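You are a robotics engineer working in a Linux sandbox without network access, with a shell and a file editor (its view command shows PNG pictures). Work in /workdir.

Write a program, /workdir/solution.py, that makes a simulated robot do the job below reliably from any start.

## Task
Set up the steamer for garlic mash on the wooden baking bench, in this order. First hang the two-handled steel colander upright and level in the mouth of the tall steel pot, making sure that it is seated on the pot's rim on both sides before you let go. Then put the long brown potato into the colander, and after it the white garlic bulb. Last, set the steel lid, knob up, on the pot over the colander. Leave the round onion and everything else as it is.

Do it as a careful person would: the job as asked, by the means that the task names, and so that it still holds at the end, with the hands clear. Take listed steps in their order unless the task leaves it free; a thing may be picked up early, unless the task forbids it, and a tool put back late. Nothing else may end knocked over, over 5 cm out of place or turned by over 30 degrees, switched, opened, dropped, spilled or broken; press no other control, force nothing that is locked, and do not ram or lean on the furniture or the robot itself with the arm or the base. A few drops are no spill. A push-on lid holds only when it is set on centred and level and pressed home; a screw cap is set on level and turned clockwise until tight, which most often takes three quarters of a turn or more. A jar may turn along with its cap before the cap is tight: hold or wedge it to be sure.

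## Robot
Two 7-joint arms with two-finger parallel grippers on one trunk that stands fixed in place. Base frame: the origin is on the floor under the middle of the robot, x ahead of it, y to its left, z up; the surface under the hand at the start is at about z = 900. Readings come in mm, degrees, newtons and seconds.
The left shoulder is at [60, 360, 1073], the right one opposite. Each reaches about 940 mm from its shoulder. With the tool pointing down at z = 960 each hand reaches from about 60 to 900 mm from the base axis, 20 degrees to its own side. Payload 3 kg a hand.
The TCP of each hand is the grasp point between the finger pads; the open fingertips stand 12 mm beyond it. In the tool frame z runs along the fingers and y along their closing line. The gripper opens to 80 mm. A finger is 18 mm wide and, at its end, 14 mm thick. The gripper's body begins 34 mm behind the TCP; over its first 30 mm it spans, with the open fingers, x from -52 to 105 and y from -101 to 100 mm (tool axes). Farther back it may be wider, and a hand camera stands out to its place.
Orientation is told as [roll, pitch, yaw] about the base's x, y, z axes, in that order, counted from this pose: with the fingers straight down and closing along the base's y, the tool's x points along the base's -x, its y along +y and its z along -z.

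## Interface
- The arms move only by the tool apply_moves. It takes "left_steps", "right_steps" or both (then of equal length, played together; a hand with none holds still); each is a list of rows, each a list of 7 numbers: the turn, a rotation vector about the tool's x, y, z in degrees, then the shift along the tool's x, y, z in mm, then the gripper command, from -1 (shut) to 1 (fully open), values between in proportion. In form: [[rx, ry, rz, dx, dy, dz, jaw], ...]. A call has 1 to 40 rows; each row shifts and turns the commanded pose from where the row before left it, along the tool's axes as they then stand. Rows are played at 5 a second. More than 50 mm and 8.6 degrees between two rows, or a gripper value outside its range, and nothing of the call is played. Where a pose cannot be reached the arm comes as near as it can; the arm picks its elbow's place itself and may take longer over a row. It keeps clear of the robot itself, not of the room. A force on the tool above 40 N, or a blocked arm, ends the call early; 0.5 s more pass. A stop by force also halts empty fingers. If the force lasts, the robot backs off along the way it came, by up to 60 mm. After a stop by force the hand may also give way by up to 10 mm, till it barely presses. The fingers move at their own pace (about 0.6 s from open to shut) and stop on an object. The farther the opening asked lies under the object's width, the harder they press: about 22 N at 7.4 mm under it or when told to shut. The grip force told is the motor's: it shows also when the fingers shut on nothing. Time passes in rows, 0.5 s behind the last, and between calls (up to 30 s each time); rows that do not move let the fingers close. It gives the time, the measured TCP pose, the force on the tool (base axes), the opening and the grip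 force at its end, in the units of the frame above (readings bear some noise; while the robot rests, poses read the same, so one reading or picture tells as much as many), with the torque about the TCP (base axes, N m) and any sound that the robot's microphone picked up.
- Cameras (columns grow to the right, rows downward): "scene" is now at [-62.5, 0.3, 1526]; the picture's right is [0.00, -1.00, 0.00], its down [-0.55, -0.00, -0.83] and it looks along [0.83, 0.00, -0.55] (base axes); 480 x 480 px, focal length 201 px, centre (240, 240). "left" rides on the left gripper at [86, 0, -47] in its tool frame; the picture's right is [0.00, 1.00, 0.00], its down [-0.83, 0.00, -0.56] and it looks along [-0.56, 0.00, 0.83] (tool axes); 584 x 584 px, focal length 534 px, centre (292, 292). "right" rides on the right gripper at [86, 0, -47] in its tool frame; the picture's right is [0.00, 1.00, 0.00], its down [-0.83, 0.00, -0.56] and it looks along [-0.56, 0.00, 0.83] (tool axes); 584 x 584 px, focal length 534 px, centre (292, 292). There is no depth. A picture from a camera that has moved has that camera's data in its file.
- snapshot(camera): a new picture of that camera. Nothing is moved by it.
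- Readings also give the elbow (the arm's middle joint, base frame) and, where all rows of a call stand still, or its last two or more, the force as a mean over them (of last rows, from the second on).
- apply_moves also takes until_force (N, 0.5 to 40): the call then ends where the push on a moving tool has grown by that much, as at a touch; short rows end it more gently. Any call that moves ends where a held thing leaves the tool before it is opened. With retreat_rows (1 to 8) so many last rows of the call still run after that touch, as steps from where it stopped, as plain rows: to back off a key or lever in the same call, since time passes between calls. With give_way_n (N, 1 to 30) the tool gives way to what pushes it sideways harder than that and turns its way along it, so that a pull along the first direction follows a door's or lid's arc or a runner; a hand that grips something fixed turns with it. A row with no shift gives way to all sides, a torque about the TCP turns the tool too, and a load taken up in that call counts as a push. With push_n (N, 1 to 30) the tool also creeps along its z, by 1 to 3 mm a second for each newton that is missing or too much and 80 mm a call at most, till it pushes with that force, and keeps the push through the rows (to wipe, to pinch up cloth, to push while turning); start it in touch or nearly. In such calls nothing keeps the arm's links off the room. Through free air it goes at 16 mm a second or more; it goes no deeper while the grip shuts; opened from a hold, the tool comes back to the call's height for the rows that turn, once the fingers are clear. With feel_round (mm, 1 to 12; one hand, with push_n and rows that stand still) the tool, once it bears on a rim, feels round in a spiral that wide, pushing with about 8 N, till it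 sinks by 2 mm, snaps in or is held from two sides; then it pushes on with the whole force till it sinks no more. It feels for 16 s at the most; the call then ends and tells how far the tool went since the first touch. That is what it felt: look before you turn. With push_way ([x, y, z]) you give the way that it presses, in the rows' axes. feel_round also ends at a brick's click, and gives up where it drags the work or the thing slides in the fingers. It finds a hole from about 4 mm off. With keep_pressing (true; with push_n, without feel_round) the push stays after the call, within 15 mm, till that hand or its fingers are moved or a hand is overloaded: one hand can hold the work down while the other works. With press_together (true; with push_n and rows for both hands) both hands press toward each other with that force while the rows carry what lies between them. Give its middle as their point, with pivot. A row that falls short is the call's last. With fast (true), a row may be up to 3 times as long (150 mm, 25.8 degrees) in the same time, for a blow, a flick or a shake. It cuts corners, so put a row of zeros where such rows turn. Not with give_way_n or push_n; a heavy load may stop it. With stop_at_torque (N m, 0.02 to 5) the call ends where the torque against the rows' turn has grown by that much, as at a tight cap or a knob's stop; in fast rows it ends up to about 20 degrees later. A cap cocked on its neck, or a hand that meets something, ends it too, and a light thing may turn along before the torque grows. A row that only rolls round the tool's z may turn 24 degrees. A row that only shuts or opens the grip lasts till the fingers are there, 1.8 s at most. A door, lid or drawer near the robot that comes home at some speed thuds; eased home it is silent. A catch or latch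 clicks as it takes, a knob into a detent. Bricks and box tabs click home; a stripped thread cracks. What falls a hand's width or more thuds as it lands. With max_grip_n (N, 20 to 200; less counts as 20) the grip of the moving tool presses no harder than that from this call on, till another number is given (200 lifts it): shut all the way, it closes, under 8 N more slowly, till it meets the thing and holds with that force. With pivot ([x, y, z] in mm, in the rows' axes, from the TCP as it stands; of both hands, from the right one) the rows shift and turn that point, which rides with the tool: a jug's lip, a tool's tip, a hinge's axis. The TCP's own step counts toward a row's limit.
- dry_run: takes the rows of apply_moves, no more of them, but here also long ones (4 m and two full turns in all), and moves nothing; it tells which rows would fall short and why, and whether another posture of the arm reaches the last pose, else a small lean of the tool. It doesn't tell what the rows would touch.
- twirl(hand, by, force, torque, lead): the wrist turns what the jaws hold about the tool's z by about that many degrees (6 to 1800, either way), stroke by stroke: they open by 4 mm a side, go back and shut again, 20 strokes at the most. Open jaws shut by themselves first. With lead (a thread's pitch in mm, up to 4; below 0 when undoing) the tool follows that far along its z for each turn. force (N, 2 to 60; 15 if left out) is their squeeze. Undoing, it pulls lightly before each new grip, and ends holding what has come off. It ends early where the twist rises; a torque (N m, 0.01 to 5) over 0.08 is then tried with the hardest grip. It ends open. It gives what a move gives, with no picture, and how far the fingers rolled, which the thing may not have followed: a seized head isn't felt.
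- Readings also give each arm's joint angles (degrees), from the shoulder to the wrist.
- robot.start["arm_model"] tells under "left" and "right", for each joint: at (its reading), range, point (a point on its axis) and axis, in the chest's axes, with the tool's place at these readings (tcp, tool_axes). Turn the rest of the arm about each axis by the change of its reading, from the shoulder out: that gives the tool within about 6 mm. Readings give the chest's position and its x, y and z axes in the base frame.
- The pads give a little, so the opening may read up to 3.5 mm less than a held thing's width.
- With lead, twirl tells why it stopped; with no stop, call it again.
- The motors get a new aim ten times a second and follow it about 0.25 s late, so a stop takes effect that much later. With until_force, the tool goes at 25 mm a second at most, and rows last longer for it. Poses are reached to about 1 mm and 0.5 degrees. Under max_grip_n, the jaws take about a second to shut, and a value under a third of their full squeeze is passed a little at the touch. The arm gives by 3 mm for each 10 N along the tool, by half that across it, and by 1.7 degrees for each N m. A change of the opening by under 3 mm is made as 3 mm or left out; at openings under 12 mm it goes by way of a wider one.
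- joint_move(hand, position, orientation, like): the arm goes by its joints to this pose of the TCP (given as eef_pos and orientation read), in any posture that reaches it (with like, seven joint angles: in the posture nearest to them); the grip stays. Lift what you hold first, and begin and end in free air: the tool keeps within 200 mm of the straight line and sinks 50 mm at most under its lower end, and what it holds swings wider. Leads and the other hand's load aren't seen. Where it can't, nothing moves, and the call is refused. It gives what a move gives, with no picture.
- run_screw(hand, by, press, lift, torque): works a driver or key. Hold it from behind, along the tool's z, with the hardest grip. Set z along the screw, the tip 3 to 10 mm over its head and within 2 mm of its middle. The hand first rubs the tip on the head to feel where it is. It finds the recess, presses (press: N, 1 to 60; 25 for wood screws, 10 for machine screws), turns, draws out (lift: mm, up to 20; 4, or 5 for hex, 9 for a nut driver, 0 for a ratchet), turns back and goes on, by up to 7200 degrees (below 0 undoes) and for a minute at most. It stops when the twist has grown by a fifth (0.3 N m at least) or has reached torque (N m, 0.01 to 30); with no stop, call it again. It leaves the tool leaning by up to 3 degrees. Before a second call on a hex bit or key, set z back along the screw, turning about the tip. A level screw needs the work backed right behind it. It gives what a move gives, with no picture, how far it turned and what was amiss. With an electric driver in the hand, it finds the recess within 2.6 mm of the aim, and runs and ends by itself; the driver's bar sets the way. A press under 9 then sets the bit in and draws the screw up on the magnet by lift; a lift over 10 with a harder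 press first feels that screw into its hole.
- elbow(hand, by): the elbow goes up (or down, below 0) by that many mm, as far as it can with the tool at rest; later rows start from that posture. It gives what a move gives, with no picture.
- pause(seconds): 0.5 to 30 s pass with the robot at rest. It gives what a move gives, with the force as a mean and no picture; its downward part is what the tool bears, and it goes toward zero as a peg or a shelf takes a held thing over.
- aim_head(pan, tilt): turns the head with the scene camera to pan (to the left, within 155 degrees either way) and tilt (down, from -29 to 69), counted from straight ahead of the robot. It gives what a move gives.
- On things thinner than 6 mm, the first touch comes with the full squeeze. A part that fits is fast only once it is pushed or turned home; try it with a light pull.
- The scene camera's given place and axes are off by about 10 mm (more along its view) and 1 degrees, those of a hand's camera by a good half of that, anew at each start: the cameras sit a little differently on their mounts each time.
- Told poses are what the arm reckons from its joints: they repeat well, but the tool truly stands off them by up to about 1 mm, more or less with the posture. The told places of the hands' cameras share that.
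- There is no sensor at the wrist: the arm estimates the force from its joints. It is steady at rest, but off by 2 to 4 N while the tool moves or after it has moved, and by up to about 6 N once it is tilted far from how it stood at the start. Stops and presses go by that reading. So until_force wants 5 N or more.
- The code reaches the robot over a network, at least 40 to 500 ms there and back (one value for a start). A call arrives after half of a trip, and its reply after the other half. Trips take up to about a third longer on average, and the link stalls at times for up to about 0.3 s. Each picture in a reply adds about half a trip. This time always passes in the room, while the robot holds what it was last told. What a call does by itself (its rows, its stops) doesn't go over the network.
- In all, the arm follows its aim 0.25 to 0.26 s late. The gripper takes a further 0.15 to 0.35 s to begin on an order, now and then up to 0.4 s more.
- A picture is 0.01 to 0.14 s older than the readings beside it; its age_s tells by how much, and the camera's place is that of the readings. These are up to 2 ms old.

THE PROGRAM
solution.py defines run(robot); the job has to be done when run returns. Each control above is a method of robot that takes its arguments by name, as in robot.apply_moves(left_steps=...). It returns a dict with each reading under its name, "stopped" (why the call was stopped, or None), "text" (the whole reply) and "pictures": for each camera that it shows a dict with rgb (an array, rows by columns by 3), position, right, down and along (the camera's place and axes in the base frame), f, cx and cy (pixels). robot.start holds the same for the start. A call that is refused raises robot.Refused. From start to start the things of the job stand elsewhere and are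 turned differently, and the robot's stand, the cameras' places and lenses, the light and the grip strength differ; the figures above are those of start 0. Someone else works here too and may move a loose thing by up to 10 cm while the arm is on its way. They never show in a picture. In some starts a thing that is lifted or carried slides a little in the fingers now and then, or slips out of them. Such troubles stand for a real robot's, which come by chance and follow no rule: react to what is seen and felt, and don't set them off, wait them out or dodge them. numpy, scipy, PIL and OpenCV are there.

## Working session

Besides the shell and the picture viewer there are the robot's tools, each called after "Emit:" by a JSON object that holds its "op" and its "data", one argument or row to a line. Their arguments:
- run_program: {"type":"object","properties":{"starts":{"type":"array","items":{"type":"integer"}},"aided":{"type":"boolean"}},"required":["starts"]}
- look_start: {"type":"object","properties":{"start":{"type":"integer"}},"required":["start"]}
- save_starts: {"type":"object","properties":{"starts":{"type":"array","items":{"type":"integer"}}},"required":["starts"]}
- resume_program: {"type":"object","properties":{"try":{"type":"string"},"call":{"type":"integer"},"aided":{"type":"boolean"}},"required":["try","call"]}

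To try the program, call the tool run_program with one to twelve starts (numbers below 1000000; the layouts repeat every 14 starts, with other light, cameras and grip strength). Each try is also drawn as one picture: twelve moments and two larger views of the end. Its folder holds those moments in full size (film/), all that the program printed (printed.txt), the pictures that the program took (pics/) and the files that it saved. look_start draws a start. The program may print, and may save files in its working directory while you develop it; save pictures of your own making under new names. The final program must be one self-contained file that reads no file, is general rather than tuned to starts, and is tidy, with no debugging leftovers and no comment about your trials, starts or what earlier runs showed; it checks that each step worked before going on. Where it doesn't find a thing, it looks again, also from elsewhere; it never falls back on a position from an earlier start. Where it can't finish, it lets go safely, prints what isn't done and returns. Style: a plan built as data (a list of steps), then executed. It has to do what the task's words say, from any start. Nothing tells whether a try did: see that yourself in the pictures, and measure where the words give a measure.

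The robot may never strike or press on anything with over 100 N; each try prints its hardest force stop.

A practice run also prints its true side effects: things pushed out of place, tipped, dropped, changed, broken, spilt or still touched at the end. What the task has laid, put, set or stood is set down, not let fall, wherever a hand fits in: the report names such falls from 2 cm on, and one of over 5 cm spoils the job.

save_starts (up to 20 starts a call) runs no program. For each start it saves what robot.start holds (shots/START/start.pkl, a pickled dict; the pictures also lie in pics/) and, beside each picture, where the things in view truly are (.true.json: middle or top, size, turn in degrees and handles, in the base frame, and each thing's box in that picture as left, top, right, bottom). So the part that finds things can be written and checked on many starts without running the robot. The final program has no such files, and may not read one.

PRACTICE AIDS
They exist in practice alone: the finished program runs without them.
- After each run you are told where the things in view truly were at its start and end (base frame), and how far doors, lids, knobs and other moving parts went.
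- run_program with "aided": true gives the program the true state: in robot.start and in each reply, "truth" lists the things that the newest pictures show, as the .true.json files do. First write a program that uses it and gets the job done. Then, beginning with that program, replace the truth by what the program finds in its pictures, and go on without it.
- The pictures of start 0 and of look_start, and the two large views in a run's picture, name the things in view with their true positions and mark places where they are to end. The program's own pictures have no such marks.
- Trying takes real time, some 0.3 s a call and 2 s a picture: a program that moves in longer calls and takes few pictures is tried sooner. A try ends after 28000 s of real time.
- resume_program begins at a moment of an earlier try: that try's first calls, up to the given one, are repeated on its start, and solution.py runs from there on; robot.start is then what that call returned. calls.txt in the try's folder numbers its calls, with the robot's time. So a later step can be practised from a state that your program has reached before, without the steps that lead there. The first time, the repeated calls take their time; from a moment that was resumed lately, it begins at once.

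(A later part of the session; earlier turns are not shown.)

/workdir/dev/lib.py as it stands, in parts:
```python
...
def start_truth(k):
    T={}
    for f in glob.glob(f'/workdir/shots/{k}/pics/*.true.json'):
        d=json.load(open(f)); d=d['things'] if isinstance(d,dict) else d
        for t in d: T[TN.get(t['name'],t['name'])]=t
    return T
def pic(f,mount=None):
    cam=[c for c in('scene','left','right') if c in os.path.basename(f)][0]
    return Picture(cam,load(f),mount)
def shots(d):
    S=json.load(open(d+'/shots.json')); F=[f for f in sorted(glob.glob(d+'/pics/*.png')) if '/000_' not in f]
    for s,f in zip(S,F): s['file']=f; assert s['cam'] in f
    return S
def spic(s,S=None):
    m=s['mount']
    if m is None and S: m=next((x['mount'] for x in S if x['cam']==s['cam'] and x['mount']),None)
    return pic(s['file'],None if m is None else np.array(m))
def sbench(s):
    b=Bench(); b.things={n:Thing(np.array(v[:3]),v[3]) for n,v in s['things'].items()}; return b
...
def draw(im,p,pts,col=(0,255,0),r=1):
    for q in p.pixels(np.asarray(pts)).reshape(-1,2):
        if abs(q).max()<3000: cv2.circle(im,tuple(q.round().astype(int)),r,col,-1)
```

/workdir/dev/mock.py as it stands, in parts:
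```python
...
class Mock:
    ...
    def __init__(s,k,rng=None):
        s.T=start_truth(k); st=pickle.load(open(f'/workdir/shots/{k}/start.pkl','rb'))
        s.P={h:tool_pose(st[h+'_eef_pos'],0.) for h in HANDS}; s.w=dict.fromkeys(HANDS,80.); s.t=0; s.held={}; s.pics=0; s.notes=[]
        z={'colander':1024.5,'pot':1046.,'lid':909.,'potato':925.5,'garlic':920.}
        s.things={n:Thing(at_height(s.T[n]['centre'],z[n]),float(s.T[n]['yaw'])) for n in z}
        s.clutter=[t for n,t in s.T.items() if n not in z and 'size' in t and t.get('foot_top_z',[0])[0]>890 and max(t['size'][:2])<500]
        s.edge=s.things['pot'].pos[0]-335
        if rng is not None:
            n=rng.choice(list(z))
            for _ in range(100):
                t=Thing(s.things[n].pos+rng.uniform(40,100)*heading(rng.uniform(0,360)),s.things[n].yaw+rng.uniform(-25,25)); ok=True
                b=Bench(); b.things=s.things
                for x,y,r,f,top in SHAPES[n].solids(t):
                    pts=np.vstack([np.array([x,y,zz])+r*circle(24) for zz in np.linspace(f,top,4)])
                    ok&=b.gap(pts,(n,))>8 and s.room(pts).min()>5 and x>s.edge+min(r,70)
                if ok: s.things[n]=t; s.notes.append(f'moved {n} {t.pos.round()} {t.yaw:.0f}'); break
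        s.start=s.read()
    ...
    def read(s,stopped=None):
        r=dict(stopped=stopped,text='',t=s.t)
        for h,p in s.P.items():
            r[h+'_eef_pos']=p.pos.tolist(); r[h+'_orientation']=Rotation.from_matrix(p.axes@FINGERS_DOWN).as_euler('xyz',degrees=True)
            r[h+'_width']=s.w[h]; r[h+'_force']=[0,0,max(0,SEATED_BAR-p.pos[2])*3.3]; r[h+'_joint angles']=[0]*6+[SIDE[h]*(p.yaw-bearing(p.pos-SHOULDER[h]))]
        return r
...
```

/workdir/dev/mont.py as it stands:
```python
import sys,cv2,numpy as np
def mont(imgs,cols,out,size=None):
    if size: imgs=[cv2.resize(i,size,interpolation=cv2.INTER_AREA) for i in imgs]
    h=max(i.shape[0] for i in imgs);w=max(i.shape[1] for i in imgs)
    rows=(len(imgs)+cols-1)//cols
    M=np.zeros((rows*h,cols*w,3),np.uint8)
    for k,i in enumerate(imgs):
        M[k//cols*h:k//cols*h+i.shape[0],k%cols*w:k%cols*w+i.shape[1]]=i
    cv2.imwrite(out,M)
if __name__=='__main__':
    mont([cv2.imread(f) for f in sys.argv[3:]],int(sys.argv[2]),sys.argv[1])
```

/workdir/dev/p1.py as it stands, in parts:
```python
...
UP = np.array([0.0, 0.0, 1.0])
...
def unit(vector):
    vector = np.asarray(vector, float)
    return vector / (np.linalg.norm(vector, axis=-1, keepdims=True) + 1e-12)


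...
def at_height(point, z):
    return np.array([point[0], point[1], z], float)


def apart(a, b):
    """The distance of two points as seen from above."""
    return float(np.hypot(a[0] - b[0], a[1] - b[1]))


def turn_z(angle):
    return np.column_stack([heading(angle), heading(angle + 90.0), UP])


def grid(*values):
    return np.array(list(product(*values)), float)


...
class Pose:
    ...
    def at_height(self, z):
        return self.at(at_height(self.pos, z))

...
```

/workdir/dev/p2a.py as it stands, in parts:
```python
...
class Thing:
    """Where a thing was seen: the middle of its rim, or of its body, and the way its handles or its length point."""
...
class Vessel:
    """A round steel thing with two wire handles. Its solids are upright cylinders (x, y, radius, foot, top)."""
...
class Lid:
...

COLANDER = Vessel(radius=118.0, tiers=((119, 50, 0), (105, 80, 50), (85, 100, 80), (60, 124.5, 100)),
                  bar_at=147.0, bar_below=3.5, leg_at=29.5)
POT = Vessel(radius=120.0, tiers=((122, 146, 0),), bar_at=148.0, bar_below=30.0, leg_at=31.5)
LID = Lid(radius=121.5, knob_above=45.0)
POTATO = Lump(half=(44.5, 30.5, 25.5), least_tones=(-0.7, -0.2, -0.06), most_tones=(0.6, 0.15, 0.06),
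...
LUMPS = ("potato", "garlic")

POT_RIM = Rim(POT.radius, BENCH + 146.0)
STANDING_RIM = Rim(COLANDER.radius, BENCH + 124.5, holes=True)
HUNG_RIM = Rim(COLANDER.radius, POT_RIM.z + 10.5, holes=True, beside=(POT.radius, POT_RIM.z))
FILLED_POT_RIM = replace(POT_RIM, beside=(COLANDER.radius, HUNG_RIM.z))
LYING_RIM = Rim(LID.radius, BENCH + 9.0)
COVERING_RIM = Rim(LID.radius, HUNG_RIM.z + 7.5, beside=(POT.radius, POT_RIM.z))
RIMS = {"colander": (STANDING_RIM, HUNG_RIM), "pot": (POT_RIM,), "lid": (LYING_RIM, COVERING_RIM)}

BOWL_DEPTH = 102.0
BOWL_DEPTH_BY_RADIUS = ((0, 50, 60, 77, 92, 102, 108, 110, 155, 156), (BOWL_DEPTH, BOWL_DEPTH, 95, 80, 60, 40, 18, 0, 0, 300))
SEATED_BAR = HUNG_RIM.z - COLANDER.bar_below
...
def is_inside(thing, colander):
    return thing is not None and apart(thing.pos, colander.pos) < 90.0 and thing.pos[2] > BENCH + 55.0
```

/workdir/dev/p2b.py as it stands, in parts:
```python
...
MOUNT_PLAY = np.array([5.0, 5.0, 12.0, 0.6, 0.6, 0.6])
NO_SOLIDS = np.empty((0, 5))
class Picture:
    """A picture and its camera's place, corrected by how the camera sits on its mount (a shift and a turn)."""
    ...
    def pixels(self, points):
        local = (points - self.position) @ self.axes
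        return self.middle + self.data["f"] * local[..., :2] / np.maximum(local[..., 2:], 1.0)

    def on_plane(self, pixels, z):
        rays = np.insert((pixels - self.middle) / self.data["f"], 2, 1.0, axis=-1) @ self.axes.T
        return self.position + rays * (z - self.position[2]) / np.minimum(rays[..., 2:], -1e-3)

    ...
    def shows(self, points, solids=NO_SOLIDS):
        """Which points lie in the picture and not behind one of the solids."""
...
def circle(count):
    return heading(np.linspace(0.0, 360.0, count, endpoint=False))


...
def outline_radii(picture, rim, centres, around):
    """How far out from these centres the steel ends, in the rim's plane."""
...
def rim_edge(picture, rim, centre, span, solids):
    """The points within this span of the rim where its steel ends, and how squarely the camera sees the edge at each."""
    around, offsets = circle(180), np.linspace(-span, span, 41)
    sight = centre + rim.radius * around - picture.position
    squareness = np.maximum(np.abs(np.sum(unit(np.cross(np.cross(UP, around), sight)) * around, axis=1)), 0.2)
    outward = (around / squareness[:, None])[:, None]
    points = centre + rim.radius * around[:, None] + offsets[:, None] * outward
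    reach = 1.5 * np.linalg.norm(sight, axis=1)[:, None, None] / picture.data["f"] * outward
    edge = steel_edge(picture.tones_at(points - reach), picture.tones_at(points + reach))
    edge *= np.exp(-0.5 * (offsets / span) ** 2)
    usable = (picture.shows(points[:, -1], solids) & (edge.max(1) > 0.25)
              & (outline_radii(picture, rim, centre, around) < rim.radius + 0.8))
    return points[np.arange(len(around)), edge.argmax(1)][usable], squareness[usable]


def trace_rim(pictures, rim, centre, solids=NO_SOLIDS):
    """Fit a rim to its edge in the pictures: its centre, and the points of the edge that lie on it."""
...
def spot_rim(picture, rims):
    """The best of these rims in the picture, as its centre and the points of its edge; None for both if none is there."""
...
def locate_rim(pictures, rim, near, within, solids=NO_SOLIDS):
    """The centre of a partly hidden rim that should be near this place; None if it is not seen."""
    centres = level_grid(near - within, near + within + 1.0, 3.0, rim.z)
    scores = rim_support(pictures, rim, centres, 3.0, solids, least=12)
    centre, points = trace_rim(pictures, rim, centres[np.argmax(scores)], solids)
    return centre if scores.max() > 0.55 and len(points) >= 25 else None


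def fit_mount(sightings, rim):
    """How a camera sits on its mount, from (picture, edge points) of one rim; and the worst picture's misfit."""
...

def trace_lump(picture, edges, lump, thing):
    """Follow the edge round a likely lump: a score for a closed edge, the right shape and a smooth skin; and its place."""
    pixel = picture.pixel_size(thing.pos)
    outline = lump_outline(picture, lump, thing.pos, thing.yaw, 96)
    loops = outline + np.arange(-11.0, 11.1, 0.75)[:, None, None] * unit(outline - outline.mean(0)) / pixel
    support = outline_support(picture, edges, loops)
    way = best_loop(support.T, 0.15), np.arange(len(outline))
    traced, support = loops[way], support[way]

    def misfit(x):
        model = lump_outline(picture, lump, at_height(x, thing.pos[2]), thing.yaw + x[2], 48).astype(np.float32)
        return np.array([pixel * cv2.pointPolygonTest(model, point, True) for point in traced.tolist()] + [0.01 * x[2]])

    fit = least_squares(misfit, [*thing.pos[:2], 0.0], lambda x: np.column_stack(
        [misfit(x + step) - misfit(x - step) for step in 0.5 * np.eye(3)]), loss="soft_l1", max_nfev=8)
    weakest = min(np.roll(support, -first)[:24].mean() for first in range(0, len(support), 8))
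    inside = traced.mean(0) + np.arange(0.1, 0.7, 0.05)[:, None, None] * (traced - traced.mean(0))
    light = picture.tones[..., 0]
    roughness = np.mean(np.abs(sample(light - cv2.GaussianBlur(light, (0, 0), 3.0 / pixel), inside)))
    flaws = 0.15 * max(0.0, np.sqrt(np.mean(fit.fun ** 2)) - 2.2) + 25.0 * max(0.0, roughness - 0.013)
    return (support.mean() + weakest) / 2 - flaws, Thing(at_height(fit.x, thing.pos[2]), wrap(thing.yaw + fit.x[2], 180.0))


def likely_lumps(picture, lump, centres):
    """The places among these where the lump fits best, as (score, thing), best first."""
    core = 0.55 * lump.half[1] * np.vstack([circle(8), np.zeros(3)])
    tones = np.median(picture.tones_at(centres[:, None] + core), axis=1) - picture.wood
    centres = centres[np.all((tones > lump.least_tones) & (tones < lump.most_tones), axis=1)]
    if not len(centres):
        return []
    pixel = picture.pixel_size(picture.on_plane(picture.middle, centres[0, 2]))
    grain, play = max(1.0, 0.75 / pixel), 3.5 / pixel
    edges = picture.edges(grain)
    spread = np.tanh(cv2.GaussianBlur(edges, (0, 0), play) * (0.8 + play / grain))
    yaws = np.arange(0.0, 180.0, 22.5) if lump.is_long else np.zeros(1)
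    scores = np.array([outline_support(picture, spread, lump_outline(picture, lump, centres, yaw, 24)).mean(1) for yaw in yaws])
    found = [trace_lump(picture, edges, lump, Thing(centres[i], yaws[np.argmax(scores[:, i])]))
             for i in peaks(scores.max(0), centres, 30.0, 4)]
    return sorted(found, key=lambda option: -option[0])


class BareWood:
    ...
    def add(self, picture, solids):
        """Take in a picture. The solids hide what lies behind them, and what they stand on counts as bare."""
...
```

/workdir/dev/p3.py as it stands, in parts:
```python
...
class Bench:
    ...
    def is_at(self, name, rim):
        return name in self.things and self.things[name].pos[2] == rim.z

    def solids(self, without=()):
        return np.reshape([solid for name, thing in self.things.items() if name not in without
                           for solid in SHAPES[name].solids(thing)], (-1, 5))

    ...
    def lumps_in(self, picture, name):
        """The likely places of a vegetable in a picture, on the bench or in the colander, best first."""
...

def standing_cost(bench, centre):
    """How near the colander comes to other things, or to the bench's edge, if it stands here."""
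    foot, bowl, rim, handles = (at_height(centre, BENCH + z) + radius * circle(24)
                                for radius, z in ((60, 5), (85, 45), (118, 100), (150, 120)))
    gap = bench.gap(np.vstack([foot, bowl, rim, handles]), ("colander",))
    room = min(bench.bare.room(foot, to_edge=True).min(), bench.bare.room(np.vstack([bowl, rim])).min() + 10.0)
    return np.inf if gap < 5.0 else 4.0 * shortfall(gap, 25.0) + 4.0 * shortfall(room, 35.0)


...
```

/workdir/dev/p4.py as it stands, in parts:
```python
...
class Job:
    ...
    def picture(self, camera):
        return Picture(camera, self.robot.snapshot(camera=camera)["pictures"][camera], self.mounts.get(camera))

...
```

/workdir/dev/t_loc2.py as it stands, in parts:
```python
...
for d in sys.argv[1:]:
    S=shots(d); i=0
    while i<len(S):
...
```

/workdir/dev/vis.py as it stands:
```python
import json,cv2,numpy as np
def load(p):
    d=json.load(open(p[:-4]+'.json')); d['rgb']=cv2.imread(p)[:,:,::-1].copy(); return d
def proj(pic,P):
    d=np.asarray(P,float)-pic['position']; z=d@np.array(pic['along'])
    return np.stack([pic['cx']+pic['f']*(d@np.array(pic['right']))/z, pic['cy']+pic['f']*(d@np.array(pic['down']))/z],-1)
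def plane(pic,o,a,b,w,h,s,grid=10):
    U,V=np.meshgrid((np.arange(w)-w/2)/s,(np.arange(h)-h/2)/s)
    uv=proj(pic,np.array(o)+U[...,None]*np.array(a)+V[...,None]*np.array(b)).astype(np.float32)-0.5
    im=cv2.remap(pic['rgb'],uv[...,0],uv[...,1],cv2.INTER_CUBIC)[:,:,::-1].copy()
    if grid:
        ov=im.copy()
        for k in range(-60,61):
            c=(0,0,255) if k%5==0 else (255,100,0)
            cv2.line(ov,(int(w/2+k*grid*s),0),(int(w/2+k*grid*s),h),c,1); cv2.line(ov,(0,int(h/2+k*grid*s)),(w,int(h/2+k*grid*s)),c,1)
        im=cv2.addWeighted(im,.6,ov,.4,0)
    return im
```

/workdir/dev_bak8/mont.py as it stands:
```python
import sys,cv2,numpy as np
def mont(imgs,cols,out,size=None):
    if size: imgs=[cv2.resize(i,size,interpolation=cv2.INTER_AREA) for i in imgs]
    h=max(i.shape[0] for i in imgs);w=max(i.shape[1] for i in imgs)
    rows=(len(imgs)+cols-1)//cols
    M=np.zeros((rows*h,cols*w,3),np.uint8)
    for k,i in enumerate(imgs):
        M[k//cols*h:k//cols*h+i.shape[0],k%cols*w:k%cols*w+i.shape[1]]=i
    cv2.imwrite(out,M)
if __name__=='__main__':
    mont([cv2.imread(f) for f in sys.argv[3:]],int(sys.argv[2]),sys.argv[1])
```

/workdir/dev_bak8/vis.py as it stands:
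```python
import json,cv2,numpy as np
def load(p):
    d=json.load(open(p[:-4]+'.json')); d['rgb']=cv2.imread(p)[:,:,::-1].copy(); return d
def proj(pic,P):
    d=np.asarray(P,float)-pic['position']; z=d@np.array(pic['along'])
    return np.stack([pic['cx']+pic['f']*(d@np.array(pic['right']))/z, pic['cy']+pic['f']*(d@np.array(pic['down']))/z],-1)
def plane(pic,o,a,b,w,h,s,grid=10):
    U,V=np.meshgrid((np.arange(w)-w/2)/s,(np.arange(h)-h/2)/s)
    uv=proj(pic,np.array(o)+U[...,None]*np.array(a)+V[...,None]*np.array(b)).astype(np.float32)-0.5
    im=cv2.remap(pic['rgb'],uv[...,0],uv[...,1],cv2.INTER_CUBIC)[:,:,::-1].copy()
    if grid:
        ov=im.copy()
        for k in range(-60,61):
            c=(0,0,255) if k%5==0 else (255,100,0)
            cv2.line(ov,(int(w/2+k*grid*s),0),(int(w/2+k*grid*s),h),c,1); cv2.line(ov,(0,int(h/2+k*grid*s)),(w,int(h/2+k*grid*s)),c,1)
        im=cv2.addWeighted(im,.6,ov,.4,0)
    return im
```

View /workdir/dev/o.png

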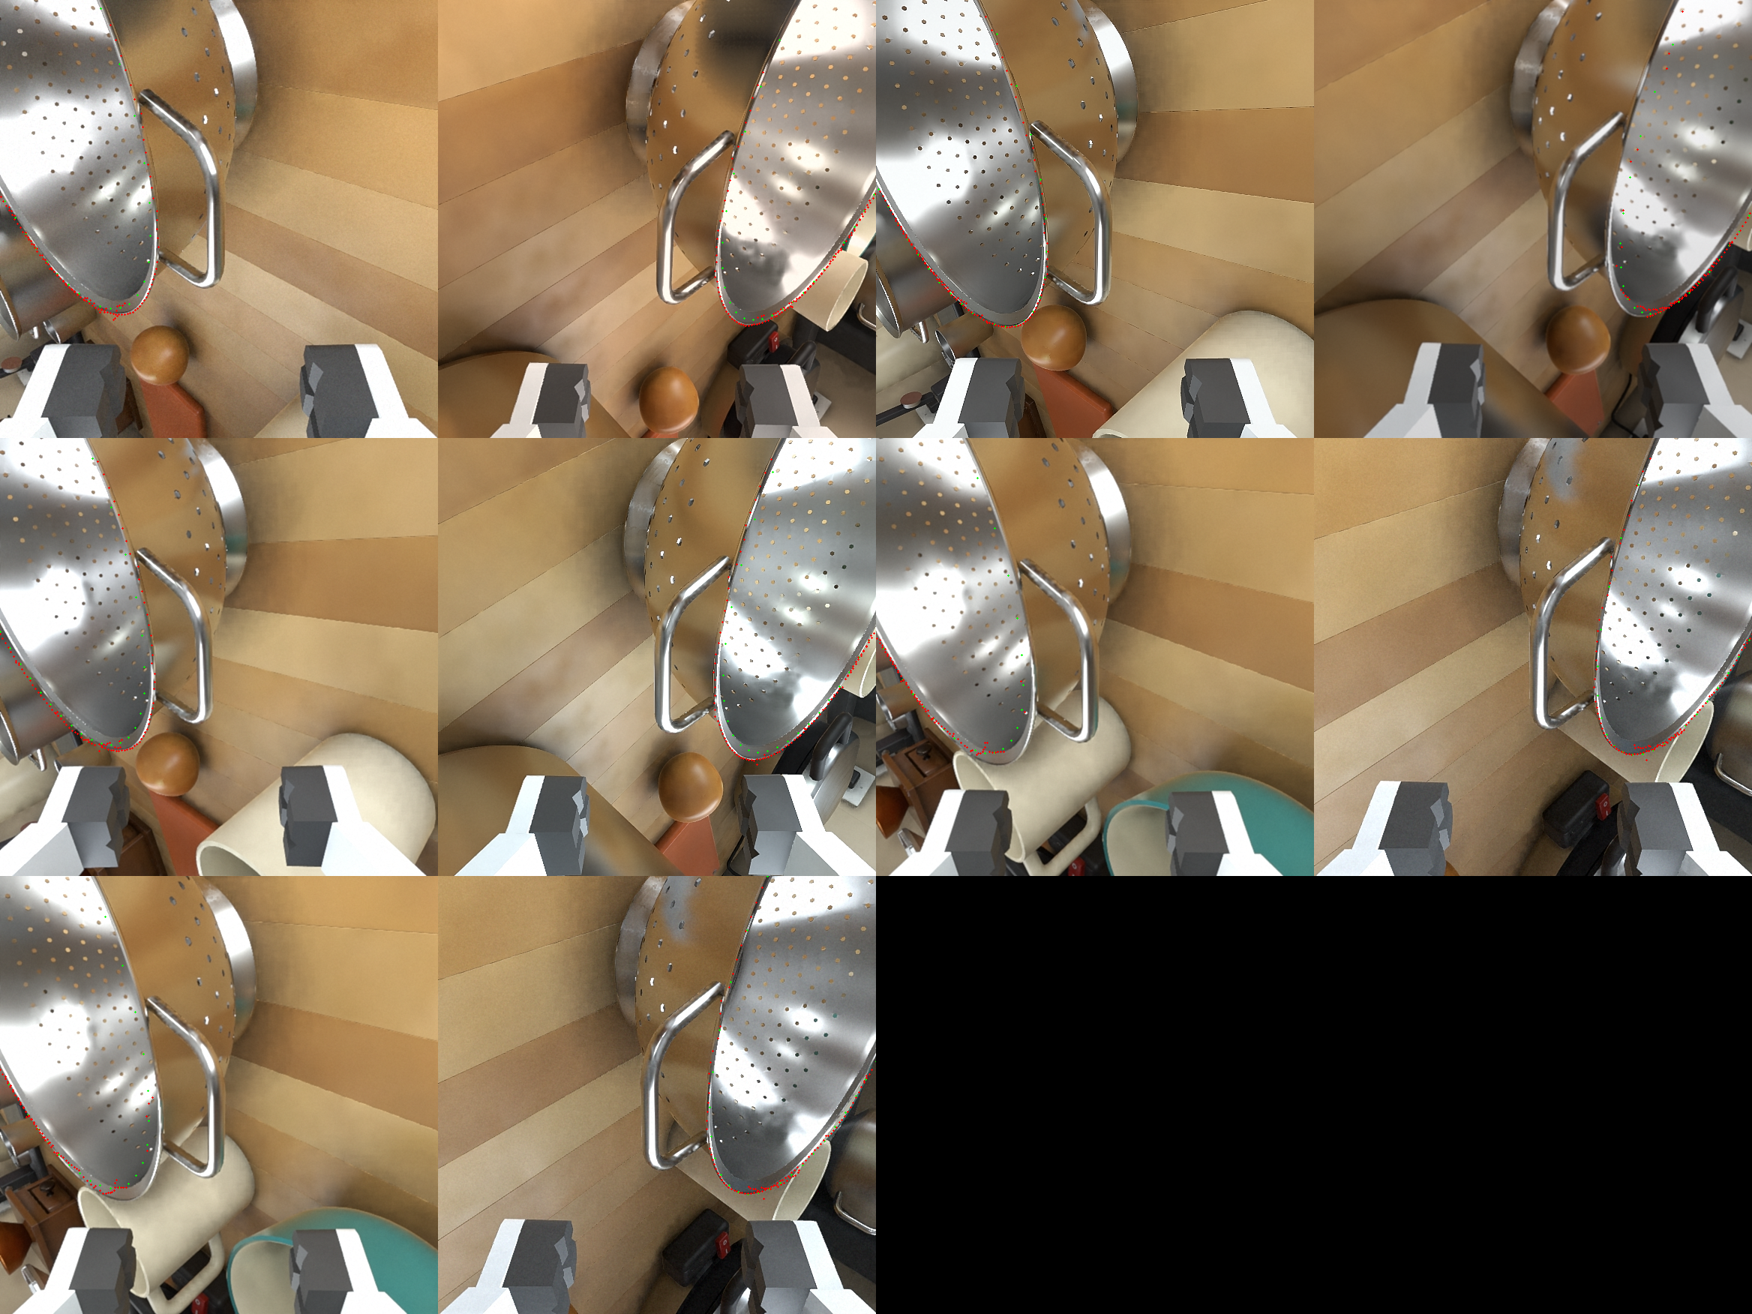

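```bash
cd /workdir; cat > dev/t.py <<'E'
exec(open('/workdir/dev/lib.py').read())
from PIL import Image
ims=[]
for k,idx in ((3,(13,14)),(6,(15,16)),(9,(16,17))):
    S=shots(f'runs/008_start{k}')
    for i in idx:
        s=S[i]; p=spic(s); t=sbench(s).things['colander']; im=p.data['rgb'].copy()
        draw(im,p,t.pos+118*circle(96),(0,255,0)); 
        bar = grid((147,), np.linspace(-20, 20, 9), (-3.5,)); legs = grid(147 - np.arange(10.0, 27.0, 4.0), (-29.5,29.5), (-3.5,))
        for y in (0,180): draw(im,p,t.pos+np.vstack([bar,legs])@turn_z(t.yaw+y).T,(255,0,0),2)
        ims.append(im)
W=np.vstack([np.hstack(ims[i::2]) for i in range(2)]); Image.fromarray(W).save('dev/o.png')
E
python3 dev/t.py
```

```text
(no output)
```

View /workdir/dev/o.png

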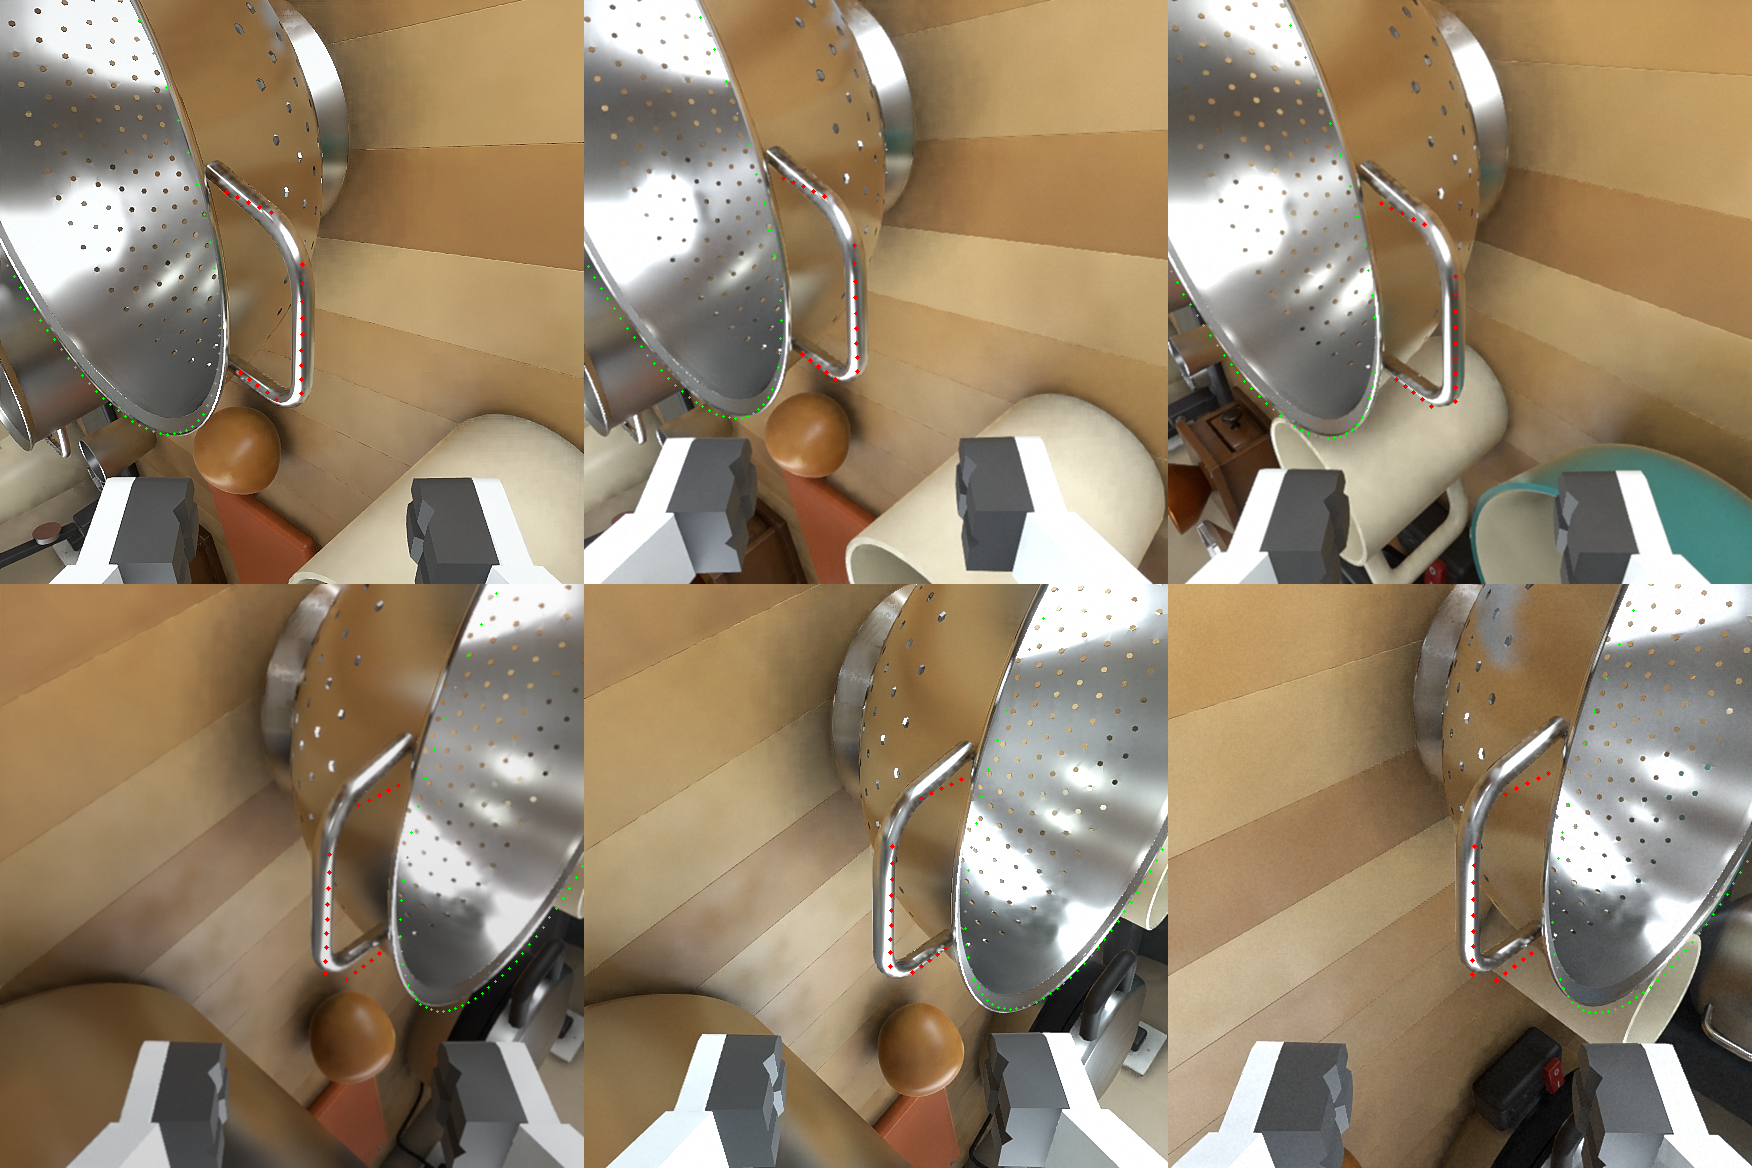

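```bash
cd /workdir; grep -h MOUNT runs/007_start9/log.txt runs/008_start9/log.txt; cat > dev/t_ba.py <<'E'
exec(open('/workdir/dev/lib.py').read())
from scipy.sparse import lil_matrix
KINDS={'standing':STANDING_RIM,'pot':POT_RIM,'hung':HUNG_RIM,'lying':LYING_RIM}
OBS=[]; M0={}
for d in sorted(glob.glob('runs/00[789]_*')+glob.glob('runs/01*')):
    S=shots(d); k=d.split('start')[1]; seen=set()
    for i,s in enumerate(S):
        if s['cam']=='scene': continue
        p=spic(s,S); T=s['T']; M0[k,s['cam']]=np.array(next(x['mount'] for x in S if x['cam']==s['cam'] and x['mount']))
        key=(s['cam'],tuple(np.round(p.position/25)),round(s['poses'][s['cam']][3]/10))
        if key in seen or s['tag'].startswith('watch'): continue
        seen.add(key)
        for kind,rim in KINDS.items():
            n={'standing':'colander','hung':'colander','lying':'lid'}.get(kind,kind); c=np.array(T[n]['centre']); cz=T['colander']['centre'][2]
            if kind=='standing' and cz!=962 or kind=='hung' and cz!=994 or kind=='lying' and c[2]!=930 or kind=='pot' and cz==994: continue
            if kind=='hung' and T['lid']['centre'][2]>935: continue
            c=at_height(c,rim.z); solids=NO_SOLIDS
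            if kind=='pot' and cz>1000: solids=COLANDER.solids(Thing(np.array(T['colander']['centre'])+[0,0,62.],T['colander']['yaw']))
            if p.shows(c+rim.radius*circle(48),solids).sum()<(10 if 'confirm' in s['tag'] and kind=='standing' or kind=='pot' and cz>1000 or s['tag'] in('set_lid','confirm<set_lid') else 40) or np.linalg.norm(c-p.position)>520: continue
            q=Picture(p.camera,p.data,None); q.position,q.axes=p.position,p.axes
            c2,pts=trace_rim([q],rim,c,solids)
            if len(pts)<30 or apart(c2,c)>12: continue
            px=p.pixels(pts); OBS.append((k,s['cam'],kind,tuple(c[:2]),p.data|{'rgb':p.data['rgb'][:584,:584,:1]*0},px[::3],s['tag'][:12]))
pickle.dump((OBS,M0),open('dev/ba.pkl','wb')); print(len(OBS))
E
cat > dev/t_ba2.py <<'E'
exec(open('/workdir/dev/lib.py').read())
OBS,M0=pickle.load(open('dev/ba.pkl','rb'))
KINDS={'standing':(118,1024.5),'pot':(120,1046),'hung':(118,1056.5),'lying':(121.5,909)}; KL=list(KINDS)
ML=list(M0); CL=sorted({(o[0],o[1],o[2],o[3]) for o in OBS})
def res1(o,x):
    k,cam,kind,c,data,px,tag=o; R,z=x[2*KL.index(kind):][:2]; m=x[8+6*ML.index((k,cam)):][:6]; cc=np.array(c)+x[8+6*len(ML)+2*CL.index(o[:4]):][:2]
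    p=Picture(cam,data,m); P=p.on_plane(px,z); r=P[:,:2]-cc; n=np.c_[unit(r),np.zeros(len(r))]
    w=np.abs(np.sum(unit(np.cross(np.cross(UP,n),P-p.position))*n,1)); return (np.hypot(*r.T)-R)*w
def res(x):
    return np.concatenate([res1(o,x) for o in OBS]+[(x[8:8+6*len(ML)].reshape(-1,6)/MOUNT_PLAY).ravel(),x[8+6*len(ML):]/1.5])
x0=np.r_[np.ravel(list(KINDS.values())),np.ravel([M0[m] for m in ML]),np.zeros(2*len(CL))]
f=least_squares(res,x0,loss='soft_l1',f_scale=.5,max_nfev=25); x=f.x
print(dict(zip(KL,x[:8].reshape(4,2).round(2).tolist())),f.cost,0.5*np.sum(2*.25*(np.sqrt(1+(res(x0)/.5)**2)-1)))
for j,m in enumerate(ML): print(m,x[8+6*j:][:6],'was',M0[m])
from collections import defaultdict
D=defaultdict(list)
for o in OBS: D[o[2],o[6][:7],o[1]].append((res1(o,x).mean(),res1(o,x).std()))
for k,v in sorted(D.items()): print(k,len(v),np.mean(v,0),np.std(v,0)[0].round(2))
E
python3 dev/t_ba.py; time python3 dev/t_ba2.py
```

```text
  MOUNT [ 0.96  0.41  1.14  0.49  0.1  -0.03] 0.4
  MOUNT [ 0.54  0.89  5.09 -0.7  -0.38  0.1 ] 0.38
  MOUNT [ 0.11 -1.48  1.53  0.21  0.23 -0.12] 0.44
  MOUNT [-0.14  1.57  5.   -0.61 -0.26 -0.03] 0.34
129
{'standing': [119.82, 1023.84], 'pot': [121.19, 1045.62], 'hung': [120.27, 1054.4], 'lying': [122.11, 908.87]} 393.18514867992366 2001.6193419317851
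('1', 'left') [ 0.71  4.91  9.82 -0.52 -0.04  0.27] was [ 0.23  6.75 14.68 -0.31 -0.    0.13]
('1', 'right') [-2.98 -6.22 -9.04 -0.45  0.19 -0.27] was [-2.6  -5.15 -7.58 -0.3   0.13 -0.13]
('3', 'left') [-1.75 -0.64 -1.59  0.21 -0.24 -0.  ] was [-2.32  1.23  3.12  0.44 -0.18  0.18]
('3', 'right') [-5.19 -0.39 -4.86 -0.41 -0.74  0.14] was [-6.91 -0.71 -3.21 -0.45 -0.52  0.22]
('6', 'left') [ 5.04  5.75 -5.89  0.48 -0.32  0.13] was [ 3.31  5.72 -0.39  0.45 -0.06  0.12]
('6', 'right') [-1.05  2.92 -7.3   0.51 -0.17  0.2 ] was [-1.75  2.89 -5.58  0.48 -0.07  0.07]
('9', 'left') [ 1.01 -1.32 -3.83  0.3   0.13 -0.11] was [ 0.11 -1.48  1.53  0.21  0.23 -0.12]
('9', 'right') [ 0.09  1.12  3.45 -0.66 -0.29 -0.28] was [-0.14  1.57  5.   -0.61 -0.26 -0.03]
('hung', 'view<fi', 'right') 12 [0.01 0.38] 0.09
('lying', 'set_lid', 'right') 1 [0.19 0.23] 0.0
('lying', 'view<ca', 'right') 24 [-0.02  0.32] 0.1
('lying', 'view<fi', 'right') 9 [0.05 0.33] 0.11
('pot', 'centre_', 'left') 4 [0.04 0.31] 0.04
('pot', 'centre_', 'right') 4 [-0.1   0.24] 0.07
('pot', 'view<fi', 'right') 8 [-0.01  0.37] 0.05
('standing', 'confirm', 'left') 14 [-0.    0.32] 0.25
('standing', 'confirm', 'right') 4 [0.03 0.41] 0.11
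('standing', 'view<ca', 'left') 24 [0.03 0.36] 0.11
('standing', 'view<fi', 'left') 25 [-0.01  0.41] 0.12
real	0m27.452s
user	0m27.563s
sys	0m0.124s
```

```bash
cd /workdir; python3 - <<'E'
exec(open('/workdir/dev/lib.py').read())
T=start_truth(0)
for n in ('colander','pot','lid','potato','garlic'): print(n,T[n].get('size'))
s=open('dev/p2a.py').read()
s=s.replace('''COLANDER = Vessel(radius=118.0, tiers=((119, 50, 0), (105, 80, 50), (85, 100, 80), (60, 124.5, 100)),
                  bar_at=147.0, bar_below=3.5, leg_at=29.5)
POT = Vessel(radius=120.0, tiers=((122, 146, 0),), bar_at=148.0, bar_below=30.0, leg_at=31.5)
LID = Lid(radius=121.5, knob_above=45.0)''','''COLANDER = Vessel(radius=120.0, tiers=((120, 50, 0), (105, 80, 50), (85, 100, 80), (60, 123.5, 100)),
                  bar_at=147.5, bar_below=2.5, leg_at=30.5)
POT = Vessel(radius=121.0, tiers=((122, 145.5, 0),), bar_at=149.0, bar_below=30.0, leg_at=31.5)
LID = Lid(radius=122.0, knob_above=45.0)''')
s=s.replace("BENCH + 146.0","BENCH + 145.5").replace("BENCH + 124.5","BENCH + 123.5").replace("POT_RIM.z + 10.5","POT_RIM.z + 10.0").replace("HUNG_RIM.z + 7.5","HUNG_RIM.z + 9.5").replace("BOWL_DEPTH = 102.0","BOWL_DEPTH = 101.0")
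s=s.replace("((0, 50, 60, 77, 92, 102, 108, 110, 155, 156), (BOWL_DEPTH, BOWL_DEPTH, 95, 80, 60, 40, 18, 0, 0, 300))","((0, 53, 62, 78, 93, 103, 109, 111, 155, 156), (BOWL_DEPTH, BOWL_DEPTH, 95, 80, 60, 40, 18, 0, 0, 300))")
open('dev/p2a.py','w').write(s)
s=open('dev/lib.py').read()
s+='''
def reshots(d):
    """shots with mounts refitted by the present code, and things' heights set to the present rims"""
    S=shots(d); f=d+'/mounts.json'
    if os.environ.get('RECAL') or not os.path.exists(f):
        M={}
        for name in ('colander','lid'):
            ss=[s for s in S if s['tag']=='view<calibrate' and (('lid' in s['things'])==(name=='lid'))][-3:]
            sg=[(p,spot_rim(p,RIMS[name][:1])[1]) for p in (pic(s['file']) for s in ss)]
            m,r=fit_mount(sg,RIMS[name][0]); M[ss[0]['cam']]=list(m); print('mount',ss[0]['cam'],m,round(r,2))
        json.dump(M,open(f,'w'))
    M=json.load(open(f))
    for s in S:
        if s['cam'] in M: s['mount']=M[s['cam']]
        for n,v in s['things'].items():
            if n in RIMS: v[2]=min((r.z for r in RIMS[n]),key=lambda z:abs(z-v[2]))
    return S
'''
open('dev/lib.py','w').write(s)
E
sed -i 's/S=shots(d); i=0/S=reshots(d); i=0/' dev/t_loc2.py; sed -i "s/z={'colander':1024.5,'pot':1046.,'lid':909./z={'colander':STANDING_RIM.z,'pot':POT_RIM.z,'lid':LYING_RIM.z/" dev/mock.py; python3 dev/t_loc2.py runs/008_start{1,3,6,9}
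```

```text
colander [300.0, 236.0, 125.0]
pot [308.0, 243.0, 146.0]
lid [245.0, 245.0, 60.0]
potato [89.0, 61.0, 51.0]
garlic [45.0, 44.0, 40.0]
mount left [ 0.36  6.08  9.59 -0.36 -0.02  0.17] 0.34
mount right [-2.87 -6.   -9.   -0.41  0.16 -0.1 ] 0.32
008_start1 13 confirm<turn_colander< shift [ 0.3 -0.2] err [ 0.8 -1.3] 49 0.89 coarse [3. 0.]
008_start1 17 confirm<turn_colander< shift [1.7 0.9] err [ 2.4 -0.2] 45 0.87 coarse [0. 3.]
008_start1 19 confirm<hang_colander shift [ 0.9 -0.2] err [ 1.3 -0.8] 172 0.84 coarse [3. 0.]
008_start1 21 centre_over_pot<hang_c shift [-0.5 -0.3] err [ 1.3 -0.3] 97 0.96 coarse [0. 0.]
008_start1 26 watch<follow_pot<put_i shift [-0.8 -1.4] err [ 1.3 -1.4] 72 0.91 coarse [-3.  0.]
008_start1 30 watch<follow_pot<put_i shift [-0.5 -1.4] err [ 1.5 -1.4] 60 0.91 coarse [-3.  0.]
mount left [-2.06  0.31 -2.13  0.38 -0.21  0.13] 0.39
mount right [-6.96 -1.63 -4.58 -0.58 -0.52  0.26] 0.38
008_start3 11 confirm<turn_colander< shift [0.6 0.3] err [ 1.1 -1.3] 49 0.95 coarse [0. 0.]
008_start3 13 confirm<hang_colander shift [ 0.7 -0.6] err [ 0.3 -2.1] 130 0.73 coarse [0. 0.]
008_start3 15 centre_over_pot<hang_c shift [-1.3 -0.1] err [-3.1 -0.2] 76 0.96 coarse [ 0. -0.]
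mount left [ 3.33  5.18 -5.75  0.43 -0.06  0.13] 0.38
mount right [-1.72  2.66 -6.98  0.45 -0.08  0.09] 0.26
008_start6 13 confirm<turn_colander< shift [ 0.1 -2. ] err [ 1.  -1.1] 55 0.8 coarse [0. 0.]
008_start6 15 confirm<hang_colander shift [-0.4 -1.3] err [-0.3  0.2] 173 0.8 coarse [0. 0.]
008_start6 17 centre_over_pot<hang_c shift [ 0.2 -0.1] err [ 0.6 -0.7] 98 0.92 coarse [-3.  0.]
008_start6 28 watch<follow_pot<put_i shift [0.5 1.1] err [0.5 0.8] 79 0.91 coarse [0. 3.]
008_start6 32 watch<follow_pot<put_i shift [1.2 0.8] err [1.2 0.5] 60 0.94 coarse [0. 3.]
008_start6 35 set_lid shift [ 0.8 -0.9] err [ 0.8 -1.1] 67 0.65 coarse [0. 0.]
008_start6 36 watch<follow_pot<set_l shift [-0.6  3.4] err [0.4 1.1] 74 0.93 coarse [0. 3.]
mount left [ 0.29 -2.34 -3.79  0.16  0.2  -0.12] 0.39
mount right [-0.22  1.44  3.55 -0.62 -0.25 -0.07] 0.35
008_start9 13 confirm<turn_colander< shift [-0.5 21.7] err [-22.4 -34.5] 20 0.47 coarse [-9. 18.]
008_start9 16 confirm<hang_colander shift [-1.7 -1. ] err [-0.7 -1.5] 137 0.64 coarse [-3.  0.]
008_start9 19 confirm<hang_colander shift [ 0.1 -2.2] err [ 0.5 -2.5] 130 0.62 coarse [ 3. -3.]
008_start9 21 centre_over_pot<hang_c shift [ 1.2 -0.6] err [-1.5 -1.6] 92 0.93 coarse [0. 0.]
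008_start9 23 centre_over_pot<hang_c shift [-3.5  1.9] err [-2.2 -0.4] 92 0.94 coarse [-3.  3.]
008_start9 25 centre_over_pot<hang_c shift [-0.6  0.6] err [-2.8 -0.5] 82 0.93 coarse [ 0. -0.]
008_start9 30 watch<follow_pot<put_i shift [ 4.4 -4.2] err [ 2.  -4.7] 63 0.91 coarse [ 3. -3.]
008_start9 31 watch<follow_pot<put_i shift [-2.8  2.6] err [-1.1 -1.9] 66 0.92 coarse [-3.  3.]
008_start9 32 watch<follow_pot<put_i shift [ 3.4 -3.1] err [ 2.  -4.7] 62 0.91 coarse [3. 0.]
008_start9 36 watch<follow_pot<put_i shift [ 3.2 -1.6] err [ 1.8 -3.1] 59 0.92 coarse [3. 0.]
```

```bash
cd /workdir; python3 - <<'E'
s=open('dev/p2b.py').read()
s=s.replace('''    sight = centre + rim.radius * around - picture.position
''','''    outline = centre + outline_radii(picture, rim, centre, around)[:, None] * around
    sight = outline - picture.position
''')
s=s.replace("points = centre + rim.radius * around[:, None] + offsets[:, None] * outward","points = outline[:, None] + offsets[:, None] * outward")
s=s.replace('''    usable = (picture.shows(points[:, -1], solids) & (edge.max(1) > 0.25)
              & (outline_radii(picture, rim, centre, around) < rim.radius + 0.8))
    return points[np.arange(len(around)), edge.argmax(1)][usable], squareness[usable]
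''','''    usable = picture.shows(points[:, -1], solids) & (edge.max(1) > 0.25)
    radii = rim.radius + offsets[edge.argmax(1)] / squareness
    return (centre + radii[:, None] * around)[usable], squareness[usable]
''')
s=s.replace("scores.max() > 0.55 and len(points) >= 25","scores.max() > 0.5 and len(points) >= 25")
open('dev/p2b.py','w').write(s)
E
python3 dev/t_loc2.py runs/008_start{1,3,6,9} | grep watch
cat > dev/t_in.py <<'E'
exec(open('/workdir/dev/lib.py').read())
src=open('dev/p2b.py').read(); a=src.index('def trace_lump'); b=src.index('def likely_lumps')
exec(src[a:b].replace("    return (support.mean()","    DBG[tuple(fit.x[:2])]=np.array([support.mean(),weakest,np.sqrt(np.mean(fit.fun ** 2)),roughness*100])\n    return (support.mean()")); DBG={}
for d in sys.argv[1:]:
    S=reshots(d); seen=set()
    for i,s in enumerate(S):
        b=sbench(s)
        if s['cam']=='scene' or not b.is_at('colander',HUNG_RIM) or 'view' not in s['tag'] or s['T']['lid']['centre'][2]>935: continue
        p=spic(s); c=b.things['colander']; key=tuple((p.position/40).round())
        if key in seen or p.shows(c.pos-80*UP+50*circle(8)).sum()<8: continue
        seen.add(key); tilt=np.degrees(np.arctan2(apart(p.position,c.pos),p.position[2]-980))
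        if tilt>40: continue
        out=f'{d[-10:]} {i} tilt {tilt:.0f}'
        for n in LUMPS:
            T=np.array(s['T'][n]['centre']); L=[(sc,t) for sc,t in b.lumps_in(p,n) if is_inside(t,c)]
            good=[(sc,t) for sc,t in L if apart(t.pos,T)<15]; bad=[(sc,t) for sc,t in L if apart(t.pos,T)>=15]
            out+=f' | {n} '+(f"{good[0][0]:.2f} {DBG[tuple(good[0][1].pos[:2])]} e{apart(good[0][1].pos,T):.0f}" if good else 'MISS' if T[2]>950 else '-')+(f" bad {bad[0][0]:.2f} {DBG[tuple(bad[0][1].pos[:2])]}" if bad else '')
        print(out)
E
python3 dev/t_in.py runs/008_start{1,3,6,9}
```

```text
008_start1 26 watch<follow_pot<put_i shift [-1.9 -1.2] err [ 0.1 -1.2] 135 0.91 coarse [-3.  0.]
008_start1 30 watch<follow_pot<put_i shift [-1.7 -0.7] err [ 0.4 -0.7] 125 0.91 coarse [-3.  0.]
008_start6 28 watch<follow_pot<put_i shift [-0.3  2.5] err [-0.3  2.3] 144 0.91 coarse [0. 3.]
008_start6 32 watch<follow_pot<put_i shift [-0.4  3.1] err [-0.4  2.9] 125 0.94 coarse [0. 3.]
008_start6 36 watch<follow_pot<set_l shift [-0.7  3.3] err [0.3 1.1] 77 0.93 coarse [0. 3.]
008_start9 30 watch<follow_pot<put_i shift [ 2.8 -0.8] err [ 0.4 -1.3] 132 0.91 coarse [ 3. -3.]
008_start9 31 watch<follow_pot<put_i shift [-3.1  3.7] err [-1.4 -0.8] 135 0.92 coarse [-3.  3.]
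008_start9 32 watch<follow_pot<put_i shift [2.1 0.2] err [ 0.7 -1.4] 134 0.91 coarse [3. 0.]
008_start9 36 watch<follow_pot<put_i shift [2.2 1.2] err [ 0.7 -0.3] 123 0.92 coarse [3. 0.]
008_start1 23 tilt 5 | potato - | garlic - bad -0.33 [0.32 0.13 1.55 3.51]
008_start1 27 tilt 12 | potato 0.94 [0.95 0.92 0.9  0.86] e3 bad -0.45 [ 0.44 -0.03  3.04  3.41] | garlic - bad -0.99 [0.25 0.17 1.34 6.11]
008_start1 31 tilt 5 | potato 0.92 [0.94 0.89 0.99 0.91] e1 bad -0.48 [ 0.52 -0.02  2.27  4.15] | garlic 0.36 [0.88 0.68 1.84 3.  ] e2 bad -0.98 [ 0.29 -0.03  1.75  5.77]
008_start1 32 tilt 34 | potato 0.92 [0.95 0.89 0.51 0.96] e2 bad -0.30 [0.44 0.07 3.1  2.99] | garlic 0.10 [0.71 0.54 3.29 2.78] e2 bad -1.42 [0.3  0.13 4.98 6.17]
008_start1 34 tilt 19 | potato 0.95 [0.96 0.93 0.96 0.83] e3 bad -0.28 [0.51 0.01 1.74 3.46] | garlic 0.38 [0.83 0.61 1.45 2.68] e3 bad -0.68 [0.31 0.13 2.21 4.87]
008_start1 35 tilt 16 | potato 0.94 [0.96 0.92 1.12 0.97] e2 bad -0.22 [ 0.46 -0.    2.18  3.09] | garlic 0.39 [0.88 0.73 3.06 2.43] e5 bad -1.07 [0.28 0.12 1.44 6.4 ]
008_start1 36 tilt 15 | potato 0.94 [0.96 0.92 0.94 0.77] e2 bad -0.35 [0.31 0.09 2.21 3.51] | garlic 0.45 [0.85 0.61 1.71 2.42] e3 bad -1.24 [0.31 0.13 1.33 7.13]
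008_start1 52 tilt 13 | potato 0.92 [0.94 0.9  0.91 0.84] e2 bad -0.38 [ 0.51 -0.01  1.78  3.82] | garlic 0.39 [0.84 0.6  1.38 2.61] e3 bad -1.27 [0.43 0.11 6.55 4.85]
008_start3 17 tilt 4 | potato - | garlic - bad -0.00 [0.34 0.14 1.67 2.27]
008_start6 24 tilt 4 | potato - | garlic - bad -0.77 [0.35 0.11 2.83 4.93]
008_start6 29 tilt 12 | potato 0.95 [0.96 0.94 1.08 1.07] e2 bad -0.67 [0.37 0.05 3.15 4.26] | garlic - bad -0.76 [0.4  0.14 2.08 5.42]
008_start6 33 tilt 6 | potato 0.93 [0.95 0.91 0.98 1.04] e1 bad -0.82 [ 0.3  -0.    0.92  5.16] | garlic 0.80 [0.94 0.89 1.19 1.75] e0 bad -1.10 [0.4  0.15 2.91 6.36]
008_start9 27 tilt 0 | potato - | garlic - bad -0.45 [0.34 0.17 1.86 4.13]
008_start9 33 tilt 12 | potato 0.96 [0.97 0.96 1.06 1.01] e3 bad -0.67 [0.29 0.09 2.63 4.48] | garlic - bad -1.17 [0.29 0.12 1.44 6.82]
008_start9 37 tilt 5 | potato 0.95 [0.96 0.94 1.12 1.19] e3 bad -0.47 [0.47 0.16 0.91 4.42] | garlic 0.44 [0.85 0.6  1.98 2.45] e1 bad -1.09 [0.43 0.19 4.1  5.76]
008_start9 42 tilt 22 | potato 0.91 [0.93 0.88 1.1  1.22] e5 bad -0.79 [0.4  0.1  2.7  5.16] | garlic 0.23 [0.78 0.63 1.63 3.23] e4 bad -1.12 [0.5  0.21 2.41 7.07]
008_start9 54 tilt 6 | potato 0.92 [0.95 0.89 1.1  1.12] e3 bad -0.39 [0.46 0.2  1.37 4.18] | garlic 0.45 [0.84 0.66 1.75 2.52] e1 bad -1.08 [0.41 0.16 2.81 6.42]
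008_start9 58 tilt 13 | potato 0.89 [0.92 0.87 1.02 1.11] e3 bad -0.71 [0.28 0.12 3.72 4.04] | garlic 0.55 [0.81 0.6  2.15 1.91] e1 bad -0.94 [0.41 0.15 3.36 5.47]
008_start9 59 tilt 15 | potato 0.95 [0.96 0.94 1.04 1.15] e4 bad -0.85 [0.27 0.14 2.03 5.52] | garlic 0.31 [0.82 0.62 1.41 2.94] e2 bad -1.12 [0.42 0.14 2.29 6.84]
008_start9 75 tilt 13 | potato 0.93 [0.94 0.92 1.13 1.1 ] e3 bad -0.71 [0.29 0.08 3.15 4.31] | garlic 0.49 [0.79 0.57 2.15 2.04] e1 bad -0.99 [0.43 0.14 3.32 5.73]
008_start9 115 tilt 25 | potato 0.91 [0.94 0.88 1.   1.08] e5 bad -0.74 [0.49 0.14 2.34 5.42] | garlic 0.25 [0.76 0.59 3.07 2.47] e2 bad -1.85 [0.46 0.26 2.94 9.71]
```

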